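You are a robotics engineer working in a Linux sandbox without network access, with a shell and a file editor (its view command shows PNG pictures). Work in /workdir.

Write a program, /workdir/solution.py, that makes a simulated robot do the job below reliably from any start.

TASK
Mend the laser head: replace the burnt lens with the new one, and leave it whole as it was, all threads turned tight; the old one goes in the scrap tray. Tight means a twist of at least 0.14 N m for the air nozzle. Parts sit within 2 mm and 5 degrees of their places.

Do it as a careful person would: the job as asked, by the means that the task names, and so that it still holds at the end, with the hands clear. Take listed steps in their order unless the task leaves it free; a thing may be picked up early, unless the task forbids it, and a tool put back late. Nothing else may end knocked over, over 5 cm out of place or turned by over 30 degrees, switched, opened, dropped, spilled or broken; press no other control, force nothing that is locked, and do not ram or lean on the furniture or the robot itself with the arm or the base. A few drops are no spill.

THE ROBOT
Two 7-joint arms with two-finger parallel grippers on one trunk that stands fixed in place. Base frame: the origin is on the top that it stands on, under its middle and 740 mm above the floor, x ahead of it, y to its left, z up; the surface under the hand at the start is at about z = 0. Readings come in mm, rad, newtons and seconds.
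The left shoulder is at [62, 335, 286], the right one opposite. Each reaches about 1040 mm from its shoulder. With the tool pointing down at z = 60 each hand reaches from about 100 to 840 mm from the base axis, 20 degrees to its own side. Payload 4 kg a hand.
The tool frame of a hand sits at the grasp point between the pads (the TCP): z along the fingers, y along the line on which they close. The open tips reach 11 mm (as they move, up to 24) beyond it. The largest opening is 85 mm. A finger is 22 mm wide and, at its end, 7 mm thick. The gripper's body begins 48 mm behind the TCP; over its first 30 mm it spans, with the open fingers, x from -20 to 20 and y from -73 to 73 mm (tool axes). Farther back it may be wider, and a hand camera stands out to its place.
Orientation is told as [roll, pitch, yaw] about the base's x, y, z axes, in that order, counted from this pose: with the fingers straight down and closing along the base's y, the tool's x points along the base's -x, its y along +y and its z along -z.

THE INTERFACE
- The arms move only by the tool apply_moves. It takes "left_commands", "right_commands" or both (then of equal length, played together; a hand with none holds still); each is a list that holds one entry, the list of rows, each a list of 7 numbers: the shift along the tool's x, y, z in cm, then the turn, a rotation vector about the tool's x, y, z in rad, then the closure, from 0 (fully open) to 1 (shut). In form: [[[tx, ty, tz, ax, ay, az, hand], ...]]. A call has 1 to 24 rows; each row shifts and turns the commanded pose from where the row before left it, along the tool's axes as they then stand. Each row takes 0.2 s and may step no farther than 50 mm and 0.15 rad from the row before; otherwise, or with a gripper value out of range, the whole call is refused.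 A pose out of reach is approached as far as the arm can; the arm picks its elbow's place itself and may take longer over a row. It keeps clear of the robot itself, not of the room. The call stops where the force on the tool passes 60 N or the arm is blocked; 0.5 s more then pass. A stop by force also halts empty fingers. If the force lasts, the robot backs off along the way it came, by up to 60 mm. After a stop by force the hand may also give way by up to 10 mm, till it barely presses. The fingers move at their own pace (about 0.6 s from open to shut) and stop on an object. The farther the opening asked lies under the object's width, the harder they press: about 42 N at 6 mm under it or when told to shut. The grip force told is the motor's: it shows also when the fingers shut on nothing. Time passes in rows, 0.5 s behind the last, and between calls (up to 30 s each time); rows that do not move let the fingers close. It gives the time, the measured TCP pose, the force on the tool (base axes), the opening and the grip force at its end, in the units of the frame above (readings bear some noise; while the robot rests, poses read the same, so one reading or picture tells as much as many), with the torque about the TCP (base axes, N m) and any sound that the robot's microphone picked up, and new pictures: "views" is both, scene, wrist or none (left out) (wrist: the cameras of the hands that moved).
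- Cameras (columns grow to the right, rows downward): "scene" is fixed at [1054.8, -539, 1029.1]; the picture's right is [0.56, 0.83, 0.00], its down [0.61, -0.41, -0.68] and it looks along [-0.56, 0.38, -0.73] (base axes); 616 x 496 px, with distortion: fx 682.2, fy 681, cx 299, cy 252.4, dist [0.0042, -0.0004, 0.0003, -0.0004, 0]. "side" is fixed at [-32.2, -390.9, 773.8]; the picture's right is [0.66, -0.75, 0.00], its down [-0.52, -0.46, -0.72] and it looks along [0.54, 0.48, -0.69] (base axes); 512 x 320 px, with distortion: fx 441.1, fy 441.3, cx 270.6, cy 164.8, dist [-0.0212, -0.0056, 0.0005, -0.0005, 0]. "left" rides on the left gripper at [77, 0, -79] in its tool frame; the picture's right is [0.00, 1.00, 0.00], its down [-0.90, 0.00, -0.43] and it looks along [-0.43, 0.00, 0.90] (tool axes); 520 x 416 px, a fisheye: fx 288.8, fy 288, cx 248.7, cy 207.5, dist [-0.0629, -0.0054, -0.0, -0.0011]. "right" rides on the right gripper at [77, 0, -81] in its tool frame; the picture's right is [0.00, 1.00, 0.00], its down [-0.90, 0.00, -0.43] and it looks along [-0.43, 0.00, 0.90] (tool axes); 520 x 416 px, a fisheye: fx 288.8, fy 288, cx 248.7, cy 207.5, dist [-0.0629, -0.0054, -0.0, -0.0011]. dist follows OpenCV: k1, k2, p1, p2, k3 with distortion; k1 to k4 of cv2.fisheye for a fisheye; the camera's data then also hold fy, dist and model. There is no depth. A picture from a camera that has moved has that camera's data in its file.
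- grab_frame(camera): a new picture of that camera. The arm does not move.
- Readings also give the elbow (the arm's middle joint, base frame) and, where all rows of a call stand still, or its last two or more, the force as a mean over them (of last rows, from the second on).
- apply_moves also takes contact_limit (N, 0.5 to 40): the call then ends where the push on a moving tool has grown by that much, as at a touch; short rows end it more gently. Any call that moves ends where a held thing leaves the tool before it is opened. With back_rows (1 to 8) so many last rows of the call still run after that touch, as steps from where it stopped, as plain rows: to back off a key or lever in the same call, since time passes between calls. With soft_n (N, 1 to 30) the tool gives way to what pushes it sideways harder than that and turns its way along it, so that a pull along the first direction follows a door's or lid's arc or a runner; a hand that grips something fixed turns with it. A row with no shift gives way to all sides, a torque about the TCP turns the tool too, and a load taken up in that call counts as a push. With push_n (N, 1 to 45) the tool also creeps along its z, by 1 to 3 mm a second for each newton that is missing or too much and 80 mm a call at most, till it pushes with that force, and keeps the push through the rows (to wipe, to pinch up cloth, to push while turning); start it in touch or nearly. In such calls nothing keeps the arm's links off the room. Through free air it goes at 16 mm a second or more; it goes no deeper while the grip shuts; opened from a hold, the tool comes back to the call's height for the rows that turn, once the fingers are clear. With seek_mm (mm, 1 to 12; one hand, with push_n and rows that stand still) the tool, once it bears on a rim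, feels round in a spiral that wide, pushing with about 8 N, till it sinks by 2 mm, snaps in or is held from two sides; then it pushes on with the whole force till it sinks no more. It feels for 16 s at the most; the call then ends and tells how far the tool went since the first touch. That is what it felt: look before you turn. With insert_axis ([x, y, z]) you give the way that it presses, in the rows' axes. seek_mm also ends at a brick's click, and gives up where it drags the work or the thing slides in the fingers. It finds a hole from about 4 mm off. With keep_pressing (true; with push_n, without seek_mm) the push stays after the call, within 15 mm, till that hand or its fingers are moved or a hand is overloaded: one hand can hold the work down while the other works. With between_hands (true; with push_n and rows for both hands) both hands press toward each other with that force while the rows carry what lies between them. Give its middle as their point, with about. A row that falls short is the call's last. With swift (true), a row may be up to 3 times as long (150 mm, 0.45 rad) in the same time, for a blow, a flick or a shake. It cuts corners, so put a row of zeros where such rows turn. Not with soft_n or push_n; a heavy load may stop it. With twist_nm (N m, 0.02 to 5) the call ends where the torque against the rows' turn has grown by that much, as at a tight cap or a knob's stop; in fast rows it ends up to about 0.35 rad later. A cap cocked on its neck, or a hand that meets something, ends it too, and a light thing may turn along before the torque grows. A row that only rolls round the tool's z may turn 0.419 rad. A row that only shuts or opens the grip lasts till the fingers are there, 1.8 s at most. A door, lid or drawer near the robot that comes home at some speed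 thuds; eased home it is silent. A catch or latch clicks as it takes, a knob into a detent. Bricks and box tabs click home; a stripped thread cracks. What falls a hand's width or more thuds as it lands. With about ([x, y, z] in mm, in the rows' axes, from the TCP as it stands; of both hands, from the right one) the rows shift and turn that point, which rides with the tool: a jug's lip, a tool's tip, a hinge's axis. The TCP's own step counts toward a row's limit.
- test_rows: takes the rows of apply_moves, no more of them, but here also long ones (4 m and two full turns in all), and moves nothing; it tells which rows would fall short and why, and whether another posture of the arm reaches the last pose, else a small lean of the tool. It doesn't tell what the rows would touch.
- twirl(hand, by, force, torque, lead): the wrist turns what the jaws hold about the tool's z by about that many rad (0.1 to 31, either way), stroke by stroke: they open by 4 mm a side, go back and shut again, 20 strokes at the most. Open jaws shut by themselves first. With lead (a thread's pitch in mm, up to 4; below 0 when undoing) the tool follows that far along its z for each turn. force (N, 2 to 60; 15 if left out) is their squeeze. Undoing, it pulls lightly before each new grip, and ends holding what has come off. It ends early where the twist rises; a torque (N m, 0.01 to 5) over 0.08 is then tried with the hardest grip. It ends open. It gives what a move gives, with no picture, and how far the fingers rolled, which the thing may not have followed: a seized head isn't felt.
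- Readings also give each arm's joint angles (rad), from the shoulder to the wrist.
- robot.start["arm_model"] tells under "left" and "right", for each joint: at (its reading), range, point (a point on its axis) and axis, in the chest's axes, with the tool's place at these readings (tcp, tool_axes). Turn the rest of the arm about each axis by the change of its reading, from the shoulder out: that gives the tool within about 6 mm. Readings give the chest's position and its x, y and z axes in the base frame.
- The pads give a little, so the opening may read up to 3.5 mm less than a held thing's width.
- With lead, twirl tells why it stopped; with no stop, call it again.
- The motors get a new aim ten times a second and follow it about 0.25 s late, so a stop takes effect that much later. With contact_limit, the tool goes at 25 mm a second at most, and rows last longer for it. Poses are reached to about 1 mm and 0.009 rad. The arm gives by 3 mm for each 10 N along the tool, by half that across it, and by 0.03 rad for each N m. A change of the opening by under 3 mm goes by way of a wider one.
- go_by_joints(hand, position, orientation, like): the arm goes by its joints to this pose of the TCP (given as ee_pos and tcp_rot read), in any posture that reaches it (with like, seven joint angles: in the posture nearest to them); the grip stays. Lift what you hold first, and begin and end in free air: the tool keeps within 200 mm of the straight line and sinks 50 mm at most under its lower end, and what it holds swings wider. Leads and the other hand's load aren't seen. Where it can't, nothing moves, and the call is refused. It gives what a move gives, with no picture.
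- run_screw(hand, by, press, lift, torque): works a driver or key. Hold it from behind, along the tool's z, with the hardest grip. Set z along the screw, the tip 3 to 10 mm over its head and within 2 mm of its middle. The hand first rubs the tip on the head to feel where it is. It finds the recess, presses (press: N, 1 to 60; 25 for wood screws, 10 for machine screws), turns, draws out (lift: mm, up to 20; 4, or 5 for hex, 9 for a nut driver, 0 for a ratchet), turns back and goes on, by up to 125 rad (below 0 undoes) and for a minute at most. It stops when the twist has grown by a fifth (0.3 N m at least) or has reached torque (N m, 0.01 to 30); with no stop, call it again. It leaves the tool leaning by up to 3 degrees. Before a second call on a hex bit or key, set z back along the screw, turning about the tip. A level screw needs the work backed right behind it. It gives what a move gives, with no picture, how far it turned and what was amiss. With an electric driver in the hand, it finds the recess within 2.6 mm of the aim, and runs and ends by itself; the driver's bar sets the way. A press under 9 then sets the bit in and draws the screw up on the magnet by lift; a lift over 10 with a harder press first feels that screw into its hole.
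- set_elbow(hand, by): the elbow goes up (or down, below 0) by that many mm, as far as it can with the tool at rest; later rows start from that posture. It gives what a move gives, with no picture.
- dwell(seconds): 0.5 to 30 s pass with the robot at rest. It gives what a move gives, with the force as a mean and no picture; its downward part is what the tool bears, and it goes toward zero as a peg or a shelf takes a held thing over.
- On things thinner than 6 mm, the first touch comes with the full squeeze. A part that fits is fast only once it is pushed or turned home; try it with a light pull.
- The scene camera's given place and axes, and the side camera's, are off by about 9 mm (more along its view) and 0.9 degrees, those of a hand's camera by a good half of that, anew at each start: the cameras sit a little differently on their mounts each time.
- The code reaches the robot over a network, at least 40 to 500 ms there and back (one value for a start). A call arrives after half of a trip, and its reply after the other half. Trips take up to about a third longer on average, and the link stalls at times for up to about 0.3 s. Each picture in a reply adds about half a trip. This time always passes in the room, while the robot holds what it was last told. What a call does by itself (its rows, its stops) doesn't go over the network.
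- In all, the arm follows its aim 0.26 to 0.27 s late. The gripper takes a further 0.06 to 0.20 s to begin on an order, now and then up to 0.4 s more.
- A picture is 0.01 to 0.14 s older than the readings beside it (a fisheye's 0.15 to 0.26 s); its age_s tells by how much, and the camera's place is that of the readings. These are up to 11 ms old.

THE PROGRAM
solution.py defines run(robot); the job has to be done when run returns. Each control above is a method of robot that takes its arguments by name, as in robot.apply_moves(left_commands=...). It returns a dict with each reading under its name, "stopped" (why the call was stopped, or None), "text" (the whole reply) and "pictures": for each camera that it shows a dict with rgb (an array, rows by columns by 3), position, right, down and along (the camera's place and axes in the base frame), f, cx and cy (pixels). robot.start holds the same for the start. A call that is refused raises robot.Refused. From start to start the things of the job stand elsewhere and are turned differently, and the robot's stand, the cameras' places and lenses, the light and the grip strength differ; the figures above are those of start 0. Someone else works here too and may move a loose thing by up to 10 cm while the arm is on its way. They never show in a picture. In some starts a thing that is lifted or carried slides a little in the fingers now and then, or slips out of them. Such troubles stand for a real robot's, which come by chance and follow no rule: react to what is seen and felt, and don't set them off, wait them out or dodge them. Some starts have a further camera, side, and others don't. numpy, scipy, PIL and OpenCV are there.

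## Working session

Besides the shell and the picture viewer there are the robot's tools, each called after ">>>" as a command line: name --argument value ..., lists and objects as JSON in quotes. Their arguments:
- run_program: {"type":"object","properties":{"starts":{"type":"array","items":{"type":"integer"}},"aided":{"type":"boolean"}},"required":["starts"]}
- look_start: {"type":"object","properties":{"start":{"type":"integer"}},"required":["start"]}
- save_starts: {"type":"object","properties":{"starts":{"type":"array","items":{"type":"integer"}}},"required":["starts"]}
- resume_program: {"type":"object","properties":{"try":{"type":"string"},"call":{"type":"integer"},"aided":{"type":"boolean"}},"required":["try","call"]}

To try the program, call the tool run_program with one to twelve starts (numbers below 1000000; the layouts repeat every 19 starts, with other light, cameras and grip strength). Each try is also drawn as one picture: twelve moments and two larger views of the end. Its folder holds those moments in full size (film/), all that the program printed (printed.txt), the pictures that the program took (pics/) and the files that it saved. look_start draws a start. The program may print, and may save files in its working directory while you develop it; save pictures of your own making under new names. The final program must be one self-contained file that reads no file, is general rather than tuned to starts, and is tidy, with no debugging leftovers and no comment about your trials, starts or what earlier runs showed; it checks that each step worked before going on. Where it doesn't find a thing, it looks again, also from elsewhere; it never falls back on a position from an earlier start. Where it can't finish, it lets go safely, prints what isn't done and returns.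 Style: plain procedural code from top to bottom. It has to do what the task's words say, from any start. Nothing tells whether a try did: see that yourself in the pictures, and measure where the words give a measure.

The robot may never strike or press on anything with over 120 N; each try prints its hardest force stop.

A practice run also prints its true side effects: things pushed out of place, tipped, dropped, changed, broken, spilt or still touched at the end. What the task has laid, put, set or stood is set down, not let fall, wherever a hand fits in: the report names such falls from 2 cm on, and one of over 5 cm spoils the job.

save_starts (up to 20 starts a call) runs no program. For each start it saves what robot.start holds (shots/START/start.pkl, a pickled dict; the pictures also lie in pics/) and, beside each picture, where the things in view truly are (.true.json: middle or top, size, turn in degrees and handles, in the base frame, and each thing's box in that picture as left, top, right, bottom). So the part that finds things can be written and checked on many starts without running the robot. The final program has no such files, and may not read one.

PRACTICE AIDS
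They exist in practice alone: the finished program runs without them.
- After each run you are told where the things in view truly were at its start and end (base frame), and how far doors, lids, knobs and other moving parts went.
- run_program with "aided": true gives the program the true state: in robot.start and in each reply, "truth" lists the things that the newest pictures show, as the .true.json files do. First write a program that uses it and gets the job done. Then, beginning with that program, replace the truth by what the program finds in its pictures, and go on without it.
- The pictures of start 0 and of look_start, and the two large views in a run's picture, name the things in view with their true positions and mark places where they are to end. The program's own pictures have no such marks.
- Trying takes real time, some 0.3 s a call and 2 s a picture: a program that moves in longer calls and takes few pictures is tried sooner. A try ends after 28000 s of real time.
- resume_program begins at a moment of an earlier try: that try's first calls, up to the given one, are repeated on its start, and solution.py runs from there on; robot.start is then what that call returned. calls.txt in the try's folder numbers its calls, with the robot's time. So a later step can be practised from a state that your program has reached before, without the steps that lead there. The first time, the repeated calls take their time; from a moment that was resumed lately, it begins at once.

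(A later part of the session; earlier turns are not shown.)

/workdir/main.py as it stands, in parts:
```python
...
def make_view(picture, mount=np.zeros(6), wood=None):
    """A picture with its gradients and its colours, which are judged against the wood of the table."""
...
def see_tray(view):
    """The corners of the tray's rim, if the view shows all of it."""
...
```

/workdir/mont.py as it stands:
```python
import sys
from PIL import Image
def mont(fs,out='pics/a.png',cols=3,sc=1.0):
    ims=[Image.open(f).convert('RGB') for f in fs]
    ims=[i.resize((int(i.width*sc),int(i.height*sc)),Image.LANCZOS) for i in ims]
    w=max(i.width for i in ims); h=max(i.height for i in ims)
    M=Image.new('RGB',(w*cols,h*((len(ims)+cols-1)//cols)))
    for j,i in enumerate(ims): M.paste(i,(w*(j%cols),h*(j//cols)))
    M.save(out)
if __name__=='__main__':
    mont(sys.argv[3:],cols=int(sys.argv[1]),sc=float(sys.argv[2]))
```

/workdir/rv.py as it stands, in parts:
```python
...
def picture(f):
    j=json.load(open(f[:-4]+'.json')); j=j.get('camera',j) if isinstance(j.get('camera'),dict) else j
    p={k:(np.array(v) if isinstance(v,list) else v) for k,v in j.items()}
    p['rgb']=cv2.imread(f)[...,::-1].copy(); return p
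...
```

>>> run_program --starts '[137,138,139,140,141,142,143,144,145,146,147,148]'

```text
start 137: the program ran to its end; ended at 461 s after 314 calls; force stops 0; side effects: none; picture: runs/064_start137/film.png
truly, at the start (base frame, mm): new lens middle [487.0, 46.0, 9.0], turned 150.0 degrees; air nozzle middle [322.0, -13.0, 102.0], turned -6.0 degrees; head scrap top [592.0, -67.0, 4.0], turned -6.0 degrees; leaflet middle [469.0, 222.0, 133.0], turned 1.0 degrees; scrap tray middle [592.0, -67.0, 11.0], turned -6.0 degrees
truly, at the end (base frame, mm): new lens middle [321.0, -13.0, 79.0], turned 145.0 degrees; air nozzle middle [322.0, -13.0, 102.0], turned -119.0 degrees; burnt lens middle [592.0, -64.0, 13.0], turned 34.0 degrees; head scrap top [592.0, -67.0, 4.0], turned -6.0 degrees; leaflet middle [469.0, 222.0, 133.0], turned 1.0 degrees; scrap tray middle [592.0, -67.0, 11.0], turned -6.0 degrees
The laser head is mended.

start 138: the program ran to its end; ended at 493 s after 329 calls; force stops 0; side effects: none; picture: runs/064_start138/film.png
truly, at the start (base frame, mm): new lens middle [163.0, 64.0, 9.0], turned 35.0 degrees; air nozzle middle [237.0, 128.0, 102.0], turned -96.0 degrees; head scrap top [183.0, -142.0, 4.0], turned -96.0 degrees; leaflet middle [503.0, 14.0, 133.0], turned -104.0 degrees
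truly, at the end (base frame, mm): new lens middle [237.0, 129.0, 79.0], turned 36.0 degrees; air nozzle middle [237.0, 128.0, 102.0], turned -43.0 degrees; burnt lens middle [183.0, -142.0, 13.0], turned 94.0 degrees; head scrap top [183.0, -142.0, 4.0], turned -96.0 degrees; leaflet middle [503.0, 14.0, 133.0], turned -104.0 degrees; scrap tray middle [183.0, -142.0, 11.0], turned -96.0 degrees
The laser head is mended.

start 139: the program ran to its end; ended at 584 s after 321 calls; force stops 0; side effects: none; picture: runs/064_start139/film.png
truly, at the start (base frame, mm): new lens middle [217.0, 138.0, 9.0], turned 120.0 degrees; air nozzle middle [237.0, 28.0, 102.0], turned -96.0 degrees; head scrap top [131.0, -173.0, 4.0], turned -57.0 degrees; leaflet middle [498.0, 23.0, 133.0], turned -90.0 degrees; scrap tray middle [131.0, -173.0, 11.0], turned -57.0 degrees
truly, at the end (base frame, mm): new lens middle [236.0, 29.0, 79.0], turned 120.0 degrees; air nozzle middle [237.0, 28.0, 102.0], turned -177.0 degrees; burnt lens middle [129.0, -176.0, 13.0], turned -116.0 degrees; head scrap top [131.0, -173.0, 4.0], turned -57.0 degrees; leaflet middle [498.0, 23.0, 133.0], turned -90.0 degrees; scrap tray middle [131.0, -173.0, 11.0], turned -57.0 degrees
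The laser head is mended.

start 140: the program ran to its end; ended at 477 s after 317 calls; force stops 0; side effects: none; picture: runs/064_start140/film.png
truly, at the start (base frame, mm): new lens middle [381.0, 208.0, 9.0], turned 123.0 degrees; air nozzle middle [287.0, 228.0, 102.0], turned -96.0 degrees; head scrap top [253.0, -19.0, 4.0], turned -36.0 degrees; scrap tray middle [253.0, -19.0, 11.0], turned -36.0 degrees; leaflet middle [546.0, 248.0, 133.0], turned -96.0 degrees
truly, at the end (base frame, mm): new lens middle [288.0, 229.0, 79.0], turned 124.0 degrees; air nozzle middle [287.0, 228.0, 102.0], turned -97.0 degrees; burnt lens middle [255.0, -18.0, 13.0], turned -176.0 degrees; head scrap top [253.0, -19.0, 4.0], turned -36.0 degrees; leaflet middle [546.0, 248.0, 133.0], turned -96.0 degrees; scrap tray middle [253.0, -19.0, 11.0], turned -36.0 degrees
The laser head is mended.

start 141: the program ran to its end; ended at 481 s after 319 calls; force stops 0; side effects: none; picture: runs/064_start141/film.png
truly, at the start (base frame, mm): new lens middle [90.0, -60.0, 9.0], turned 92.0 degrees; air nozzle middle [237.0, 128.0, 102.0], turned -96.0 degrees; head scrap top [127.0, 79.0, 4.0], turned 145.0 degrees; leaflet middle [485.0, 150.0, 133.0], turned -92.0 degrees
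truly, at the end (base frame, mm): new lens middle [237.0, 129.0, 79.0], turned 92.0 degrees; air nozzle middle [237.0, 128.0, 102.0], turned -90.0 degrees; burnt lens middle [128.0, 79.0, 13.0], turned -96.0 degrees; head scrap top [127.0, 79.0, 4.0], turned 145.0 degrees; scrap tray middle [127.0, 79.0, 11.0], turned 145.0 degrees; leaflet middle [485.0, 150.0, 133.0], turned -92.0 degrees
The laser head is mended.

start 142: the program ran to its end; ended at 526 s after 325 calls; force stops 0; side effects: none; picture: runs/064_start142/film.png
truly, at the start (base frame, mm): new lens middle [303.0, -55.0, 9.0], turned -162.0 degrees; air nozzle middle [237.0, 128.0, 102.0], turned -96.0 degrees; head scrap top [183.0, -142.0, 4.0], turned -96.0 degrees; leaflet middle [482.0, 98.0, 133.0], turned -85.0 degrees; scrap tray middle [183.0, -142.0, 11.0], turned -96.0 degrees
truly, at the end (base frame, mm): new lens middle [237.0, 128.0, 79.0], turned -162.0 degrees; air nozzle middle [237.0, 128.0, 102.0], turned -151.0 degrees; burnt lens middle [183.0, -140.0, 13.0], turned -76.0 degrees; head scrap top [183.0, -142.0, 4.0], turned -96.0 degrees; leaflet middle [482.0, 98.0, 133.0], turned -85.0 degrees; scrap tray middle [183.0, -142.0, 11.0], turned -96.0 degrees
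The laser head is mended.

start 143: the program ran to its end; ended at 482 s after 335 calls; force stops 0; side effects: none; picture: runs/064_start143/film.png
truly, at the start (base frame, mm): new lens middle [223.0, 15.0, 13.0], turned -52.0 degrees; air nozzle middle [287.0, 178.0, 102.0], turned -96.0 degrees; head scrap top [233.0, -92.0, 4.0], turned -96.0 degrees; leaflet middle [509.0, 112.0, 133.0], turned -90.0 degrees; scrap tray middle [233.0, -92.0, 11.0], turned -96.0 degrees
truly, at the end (base frame, mm): new lens middle [287.0, 179.0, 79.0], turned -92.0 degrees; air nozzle middle [287.0, 178.0, 102.0], turned -32.0 degrees; burnt lens middle [233.0, -93.0, 13.0], turned -56.0 degrees; head scrap top [233.0, -92.0, 4.0], turned -96.0 degrees; leaflet middle [509.0, 112.0, 133.0], turned -90.0 degrees; scrap tray middle [233.0, -92.0, 11.0], turned -96.0 degrees
The laser head is mended.

start 144: the program ran to its end; ended at 541 s after 329 calls; force stops 0; side effects: none; picture: runs/064_start144/film.png
truly, at the start (base frame, mm): new lens middle [606.0, -51.0, 11.0], turned -56.0 degrees; air nozzle middle [472.0, -63.0, 102.0], turned -6.0 degrees; head scrap top [742.0, -116.0, 4.0], turned -6.0 degrees; leaflet middle [417.0, 188.0, 133.0], turned -14.0 degrees
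truly, at the end (base frame, mm): new lens middle [471.0, -63.0, 79.0], turned -37.0 degrees; air nozzle middle [472.0, -63.0, 102.0], turned 30.0 degrees; burnt lens middle [742.0, -115.0, 13.0], turned 4.0 degrees; head scrap top [742.0, -116.0, 4.0], turned -6.0 degrees; leaflet middle [417.0, 188.0, 133.0], turned -14.0 degrees; scrap tray middle [742.0, -116.0, 11.0], turned -6.0 degrees
The laser head is mended.

start 145: the program ran to its end; ended at 501 s after 355 calls; force stops 0; side effects: none; picture: runs/064_start145/film.png
truly, at the start (base frame, mm): new lens middle [497.0, -17.0, 9.0], turned 127.0 degrees; air nozzle middle [572.0, -63.0, 102.0], turned -6.0 degrees; head scrap top [842.0, -116.0, 4.0], turned -6.0 degrees; leaflet middle [624.0, 182.0, 133.0], turned -16.0 degrees
truly, at the end (base frame, mm): new lens middle [572.0, -62.0, 79.0], turned 126.0 degrees; air nozzle middle [572.0, -63.0, 102.0], turned 48.0 degrees; burnt lens middle [823.0, -140.0, 13.0], turned 112.0 degrees; head scrap top [842.0, -125.0, 4.0], turned -12.0 degrees; leaflet middle [624.0, 182.0, 133.0], turned -16.0 degrees; scrap tray middle [842.0, -125.0, 11.0], turned -12.0 degrees
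The laser head is mended.

start 146: the program ran to its end; ended at 487 s after 326 calls; force stops 0; side effects: none; picture: runs/064_start146/film.png
truly, at the start (base frame, mm): new lens middle [643.0, -20.0, 9.0], turned 80.0 degrees; air nozzle middle [472.0, -63.0, 102.0], turned -6.0 degrees; head scrap top [742.0, -117.0, 4.0], turned -6.0 degrees; leaflet middle [535.0, 135.0, 133.0], turned -6.0 degrees
truly, at the end (base frame, mm): new lens middle [472.0, -62.0, 79.0], turned 80.0 degrees; air nozzle middle [472.0, -63.0, 102.0], turned -120.0 degrees; burnt lens middle [744.0, -113.0, 13.0], turned -97.0 degrees; head scrap top [742.0, -117.0, 4.0], turned -6.0 degrees; leaflet middle [535.0, 135.0, 133.0], turned -6.0 degrees; scrap tray middle [742.0, -117.0, 11.0], turned -6.0 degrees
The laser head is mended.

start 147: the program ran to its end; ended at 632 s after 379 calls; force stops 0; side effects: none; picture: runs/064_start147/film.png
truly, at the start (base frame, mm): new lens middle [222.0, 137.0, 9.0], turned -59.0 degrees; air nozzle middle [337.0, 178.0, 102.0], turned -96.0 degrees; head scrap top [284.0, -56.0, 4.0], turned -23.0 degrees; leaflet middle [578.0, 244.0, 133.0], turned -108.0 degrees; scrap tray middle [284.0, -56.0, 11.0], turned -23.0 degrees
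truly, at the end (base frame, mm): new lens middle [336.0, 179.0, 79.0], turned -60.0 degrees; air nozzle middle [337.0, 178.0, 102.0], turned -18.0 degrees; burnt lens middle [285.0, -56.0, 13.0], turned -166.0 degrees; head scrap top [284.0, -55.0, 4.0], turned -23.0 degrees; leaflet middle [578.0, 244.0, 133.0], turned -108.0 degrees; scrap tray middle [284.0, -55.0, 11.0], turned -23.0 degrees
The laser head is mended.

start 148: the program ran to its end; ended at 491 s after 325 calls; force stops 0; side effects: none; picture: runs/064_start148/film.png
truly, at the start (base frame, mm): new lens middle [587.0, -162.0, 9.0], turned -5.0 degrees; air nozzle middle [472.0, -63.0, 102.0], turned -6.0 degrees; head scrap top [742.0, -116.0, 4.0], turned -6.0 degrees; leaflet middle [407.0, 157.0, 133.0], turned -21.0 degrees
truly, at the end (base frame, mm): new lens middle [471.0, -63.0, 79.0], turned -55.0 degrees; air nozzle middle [472.0, -63.0, 102.0], turned -5.0 degrees; burnt lens middle [743.0, -119.0, 13.0], turned 53.0 degrees; head scrap top [743.0, -116.0, 4.0], turned -6.0 degrees; leaflet middle [407.0, 157.0, 133.0], turned -21.0 degrees; scrap tray middle [743.0, -116.0, 11.0], turned -6.0 degrees
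The laser head is mended.
```

```bash
cd /workdir && cmp solution.py final_v2.py && ls runs/064_start145 && for s in 137 138 139 140 141 142 143 144 145 146 147 148; do echo $s $(ls runs/064_start$s/pics/*_right.png | wc -l) $(grep -c test_rows runs/064_start$s/calls.txt) $(grep -c go_by runs/064_start$s/calls.txt) $(cat runs/064_start$s/printed.txt); done; head -3 runs/064_start145/calls.txt; ls runs/064_start145/pics/*_right.png | xargs -n1 basename | tr '\n' ' '
```

```text
calls.txt
film
film.png
pics
printed.txt
solution.py
137 35 21 1 The laser head is mended.
138 38 24 1 The laser head is mended.
139 39 25 1 The laser head is mended.
140 35 21 1 The laser head is mended.
141 35 21 1 The laser head is mended.
142 35 21 1 The laser head is mended.
143 37 24 1 The laser head is mended.
144 38 25 1 The laser head is mended.
145 42 30 1 The laser head is mended.
146 38 24 1 The laser head is mended.
147 43 30 1 The laser head is mended.
148 35 21 1 The laser head is mended.
1 7.8 s go_by_joints
2 11.2 s apply_moves
3 12.2 s dwell
000_right.png 005_right.png 010_right.png 014_right.png 017_right.png 021_right.png 024_right.png 028_right.png 031_right.png 035_right.png 050_right.png 057_right.png 107_right.png 121_right.png 141_right.png 161_right.png 179_right.png 183_right.png 188_right.png 192_right.png 197_right.png 201_right.png 214_right.png 225_right.png 229_right.png 234_right.png 239_right.png 251_right.png 263_right.png 267_right.png 272_right.png 284_right.png 295_right.png 300_right.png 305_right.png 317_right.png 324_right.png 328_right.png 333_right.png 342_right.png 346_right.png 398_right.png 
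```

View /workdir/runs/064_start145/film.png

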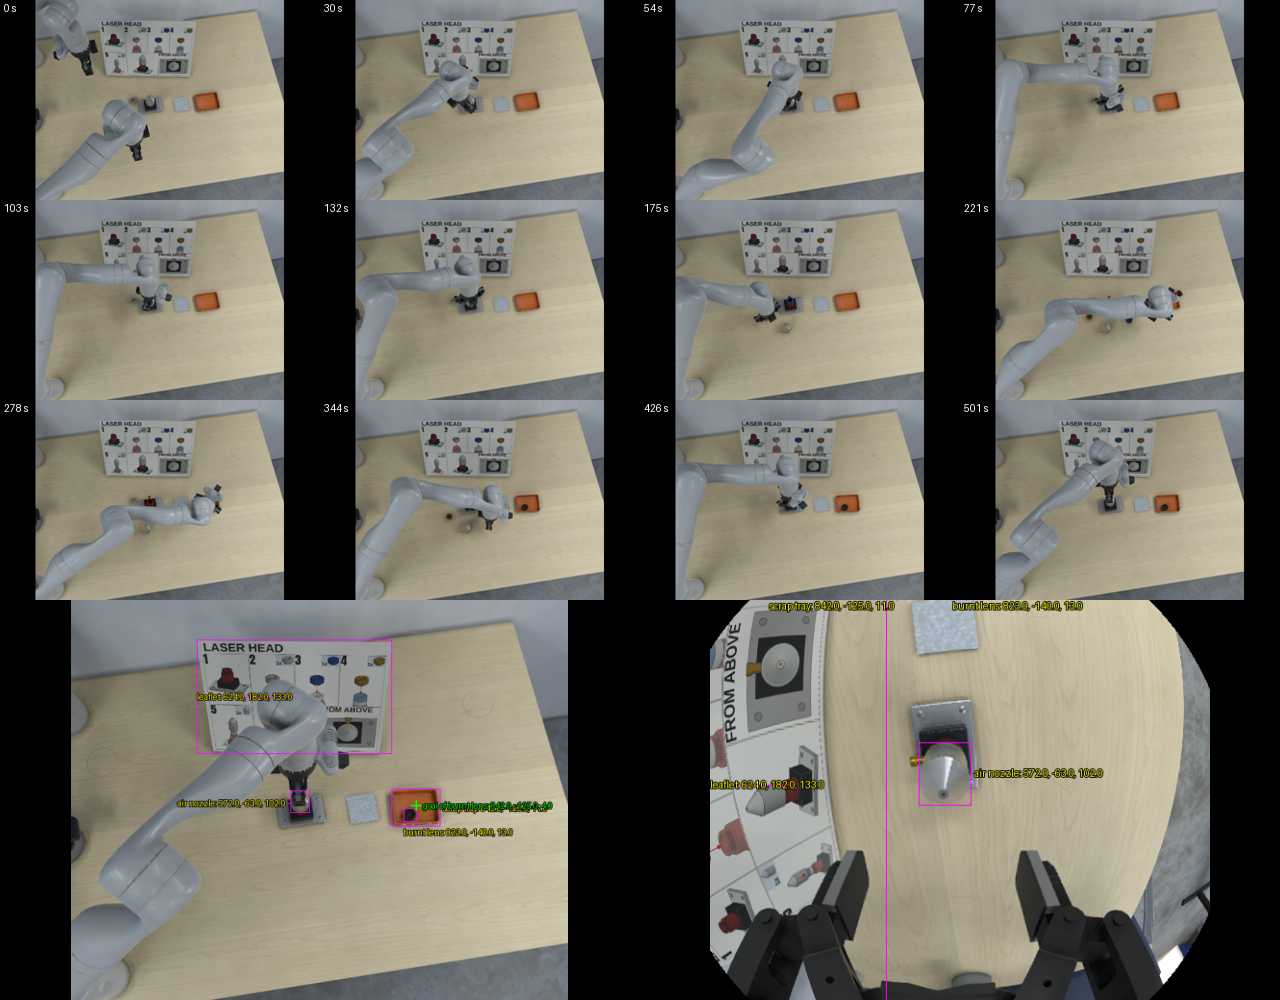

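```bash
cd /workdir && P=runs/064_start145/pics; python mont.py 4 0.8 $P/{179,183,188,192,197,201,214,225,229,234,239,251}_right.png; sed -n 160,215p runs/064_start145/calls.txt | tr '\n' ';'
```

```text
160 244.3 s apply_moves;161 245.5 s dwell;162 245.5 s grab_frame;163 249.3 s test_rows;164 252.0 s apply_moves;165 253.0 s dwell;166 253.1 s grab_frame;167 254.8 s test_rows;168 256.0 s apply_moves;169 257.1 s dwell;170 257.1 s grab_frame;171 260.0 s test_rows;172 260.8 s apply_moves;173 262.7 s apply_moves;174 263.5 s apply_moves;175 265.7 s apply_moves;176 267.3 s apply_moves;177 268.9 s apply_moves;178 270.1 s apply_moves;179 270.5 s test_rows;180 273.4 s apply_moves;181 274.4 s dwell;182 274.5 s grab_frame;183 274.9 s test_rows;184 278.1 s apply_moves;185 280.6 s apply_moves;186 281.8 s apply_moves;187 282.8 s apply_moves;188 284.4 s apply_moves;189 284.7 s test_rows;190 286.7 s apply_moves;191 287.7 s dwell;192 287.8 s grab_frame;193 290.0 s test_rows;194 291.2 s apply_moves;195 292.2 s dwell;196 292.3 s grab_frame;197 293.7 s test_rows;198 296.5 s apply_moves;199 297.6 s dwell;200 297.6 s grab_frame;201 300.1 s test_rows;202 301.1 s apply_moves;203 303.9 s apply_moves;204 305.0 s dwell;205 305.0 s grab_frame;206 306.7 s apply_moves;207 308.9 s apply_moves;208 309.7 s apply_moves;209 310.6 s apply_moves;210 311.4 s apply_moves;211 312.6 s apply_moves;212 313.7 s apply_moves;213 313.9 s test_rows;214 315.9 s apply_moves;215 317.4 s dwell;
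```

View /workdir/pics/a.png

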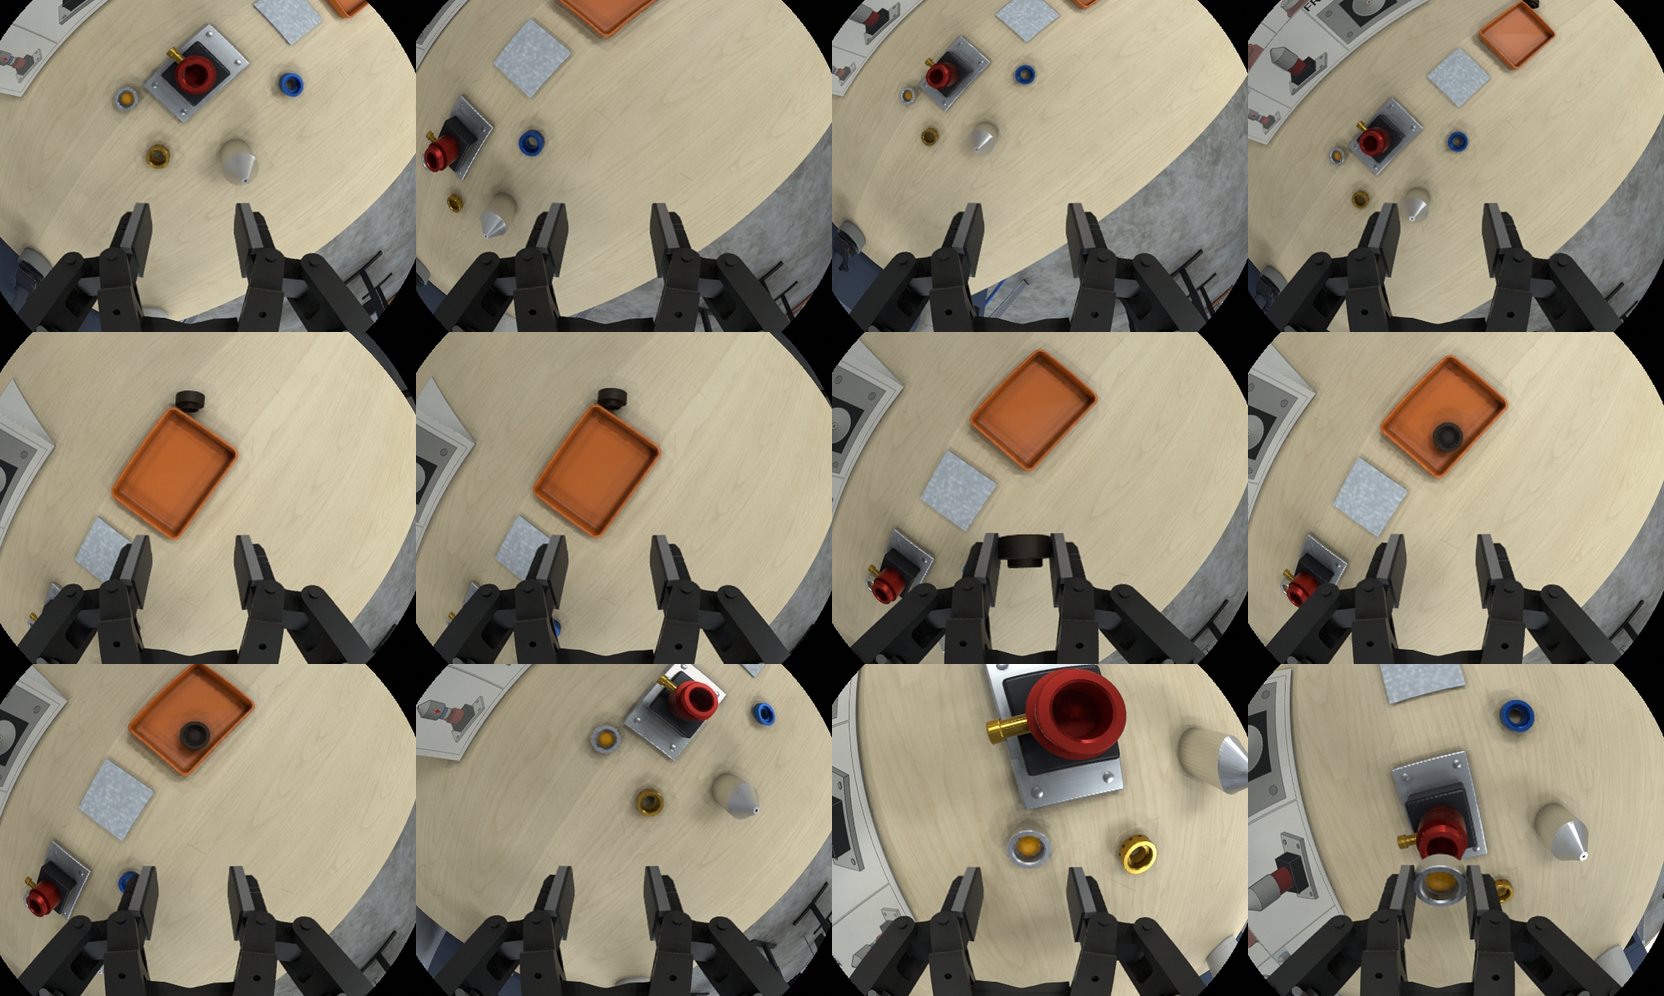

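```bash
cd /workdir && python - <<'EOF'
import rv, numpy as np
from rv import m
for n in (192,197,201,214,225,229):
    v=m.make_view(rv.picture(f'runs/064_start145/pics/{n}_right.png')); print(n); m.see_tray(v)
EOF
python - <<'EOF'
import glob, mont
for s in (147,):
    fs=sorted(glob.glob(f'runs/064_start{s}/pics/*_right.png'))[12:]
    print([f[-13:-10] for f in fs]); mont.mont(fs,out='pics/a.png',cols=8,sc=0.46)
fs=[]
for s in (138,139,143,144,146):
    g=sorted(glob.glob(f'runs/064_start{s}/pics/*_right.png'))[12:]
    fs+=g+[g[-1]]*(28-len(g)); print(s,len(g))
mont.mont(fs[:84],out='pics/b.png',cols=14,sc=0.27)
mont.mont(fs[84:],out='pics/c.png',cols=14,sc=0.27)
EOF
```

```text
192
       tray [ 835.16 -113.95] [ 83.04 118.6 ] 83.66 9344.0
197
       tray [ 838.4  -114.28] [ 83.98 111.25] 84.289 9092.0
201
       tray [ 839.13 -114.55] [ 83.85 112.54] 83.991 9080.0
214
       tray [ 835.49 -123.09] [ 83.81 109.09] 77.905 9020.0
225
       tray [ 835.85 -122.97] [ 83.78 108.76] 77.735 9020.0
229
       tray [ 835.59 -123.39] [ 84.23 108.82] 77.905 9004.0
['111', '125', '148', '175', '188', '199', '203', '209', '218', '228', '232', '238', '248', '260', '265', '276', '283', '288', '293', '305', '313', '317', '323', '331', '344', '349', '353', '359', '368', '372', '425']
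138 26
139 27
143 25
144 26
146 26
```

View /workdir/pics/a.png

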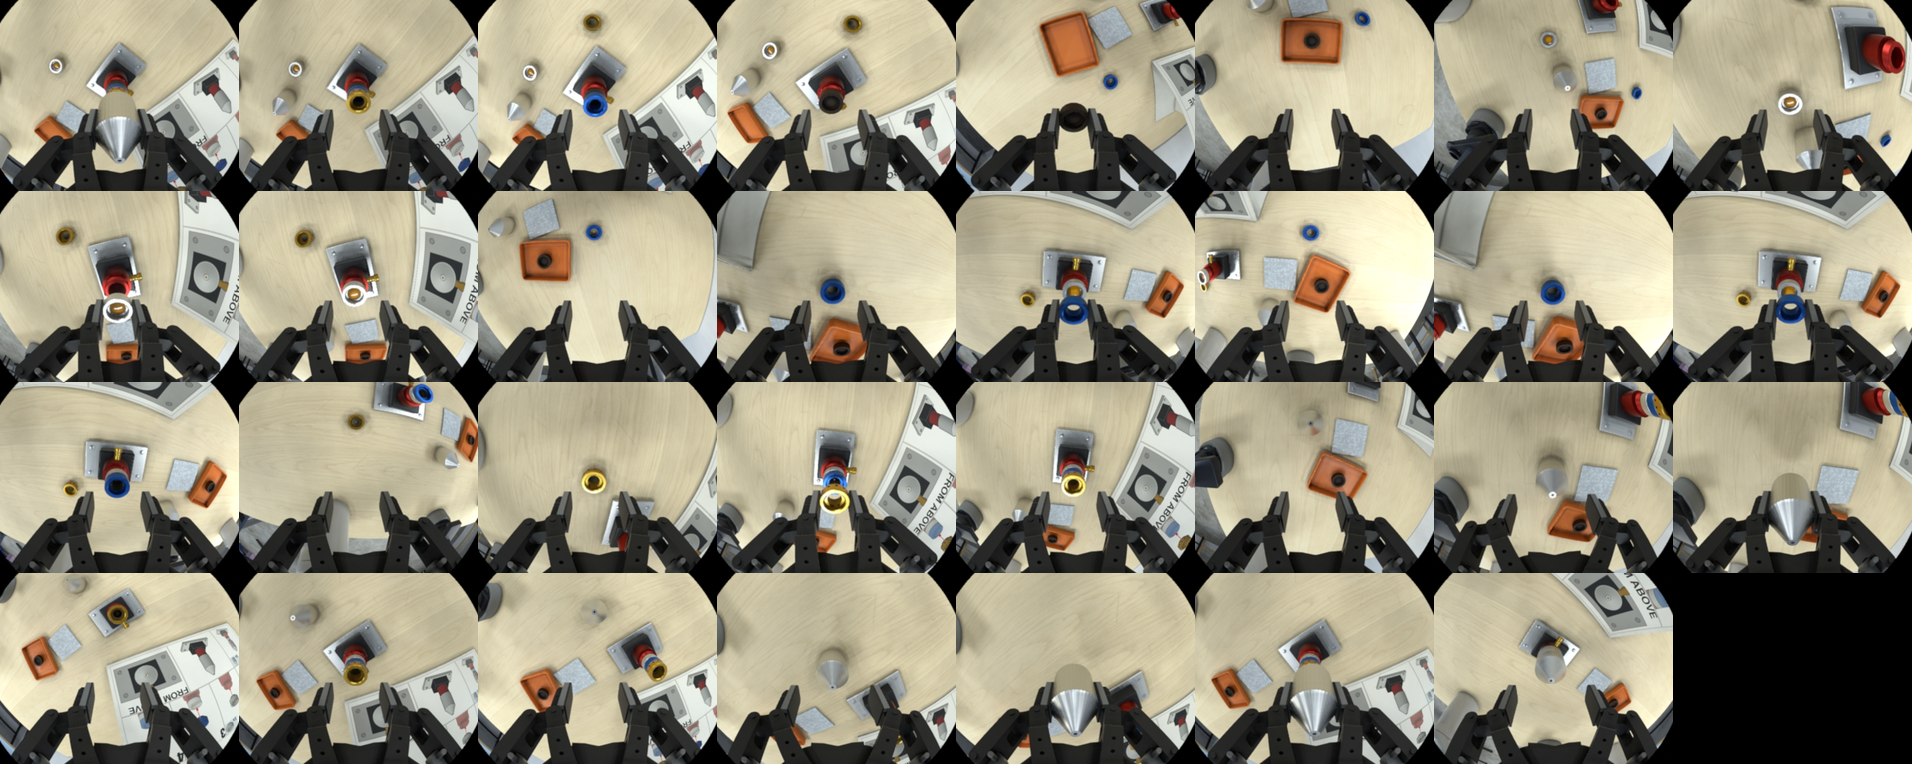

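View /workdir/pics/b.png

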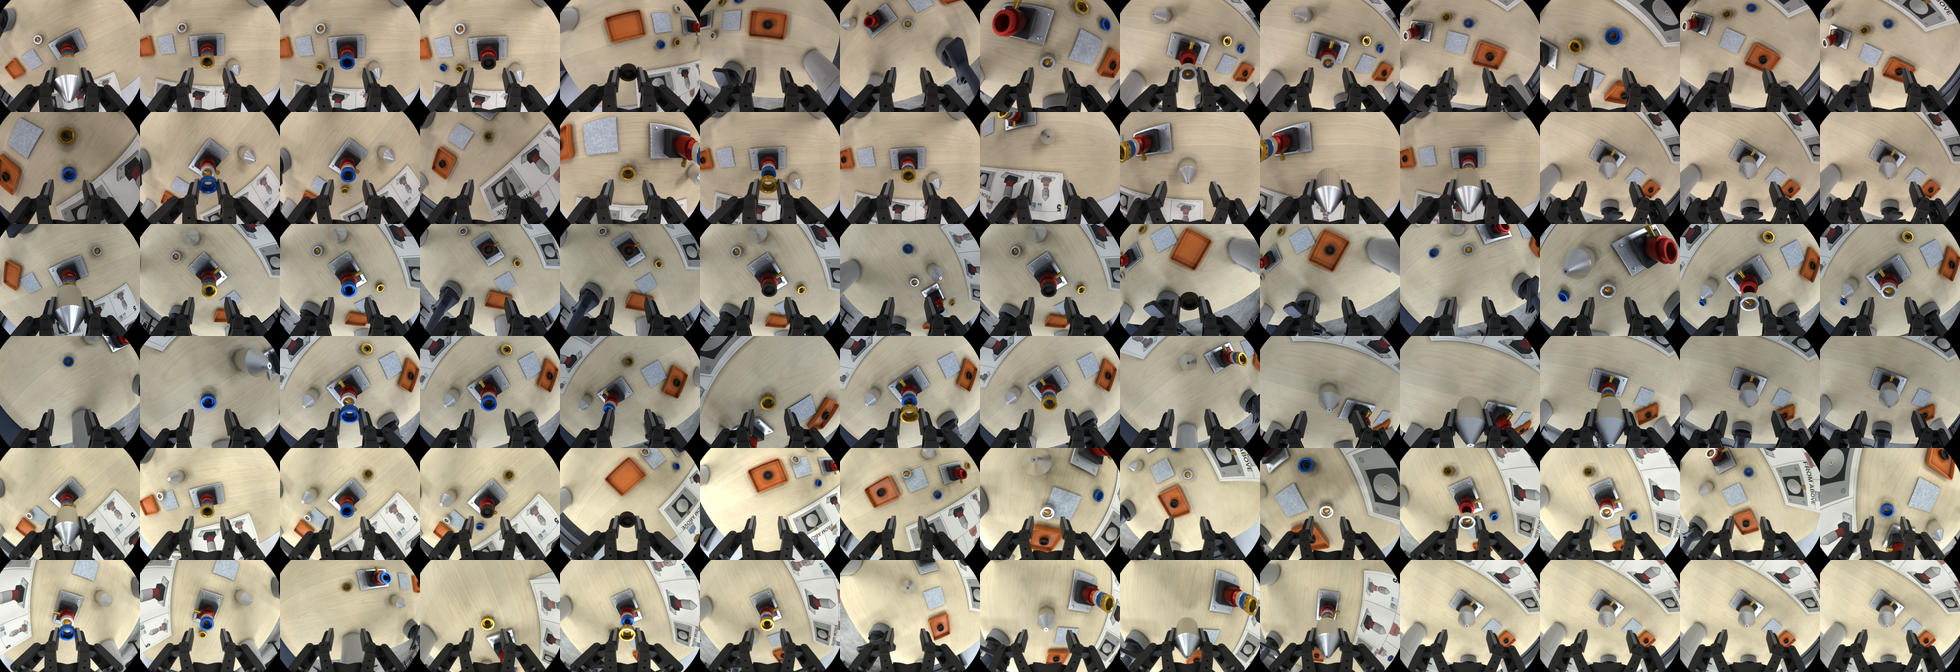

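View /workdir/pics/c.png

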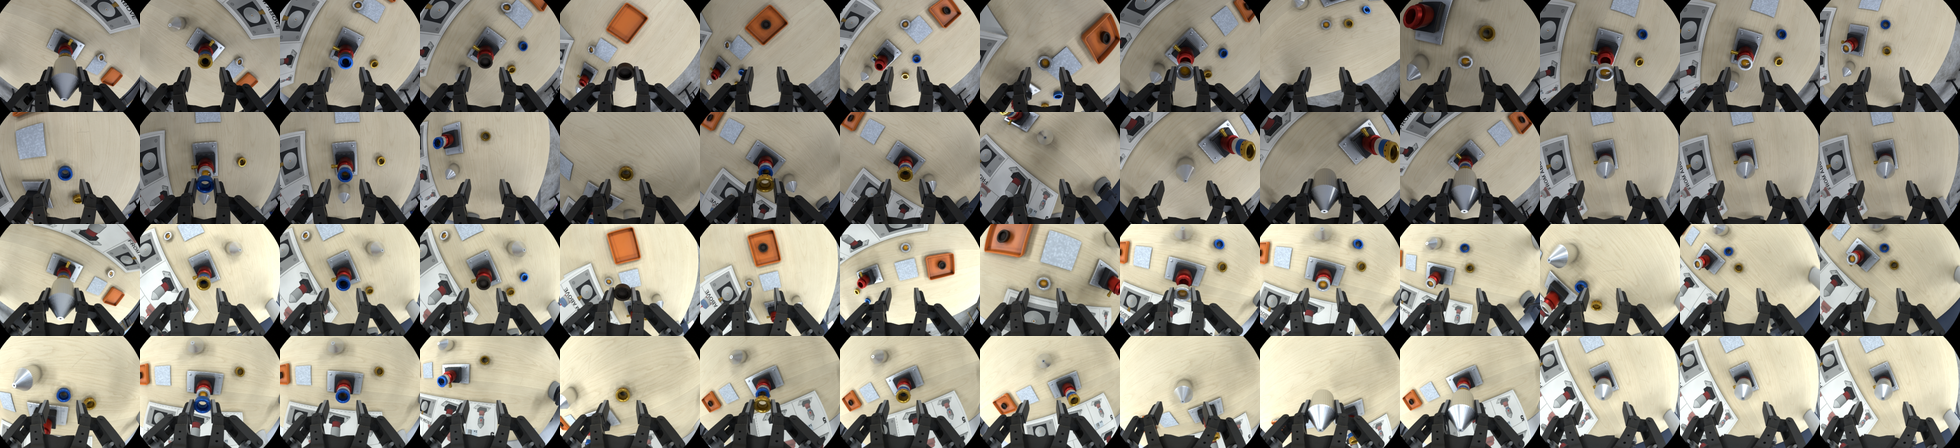

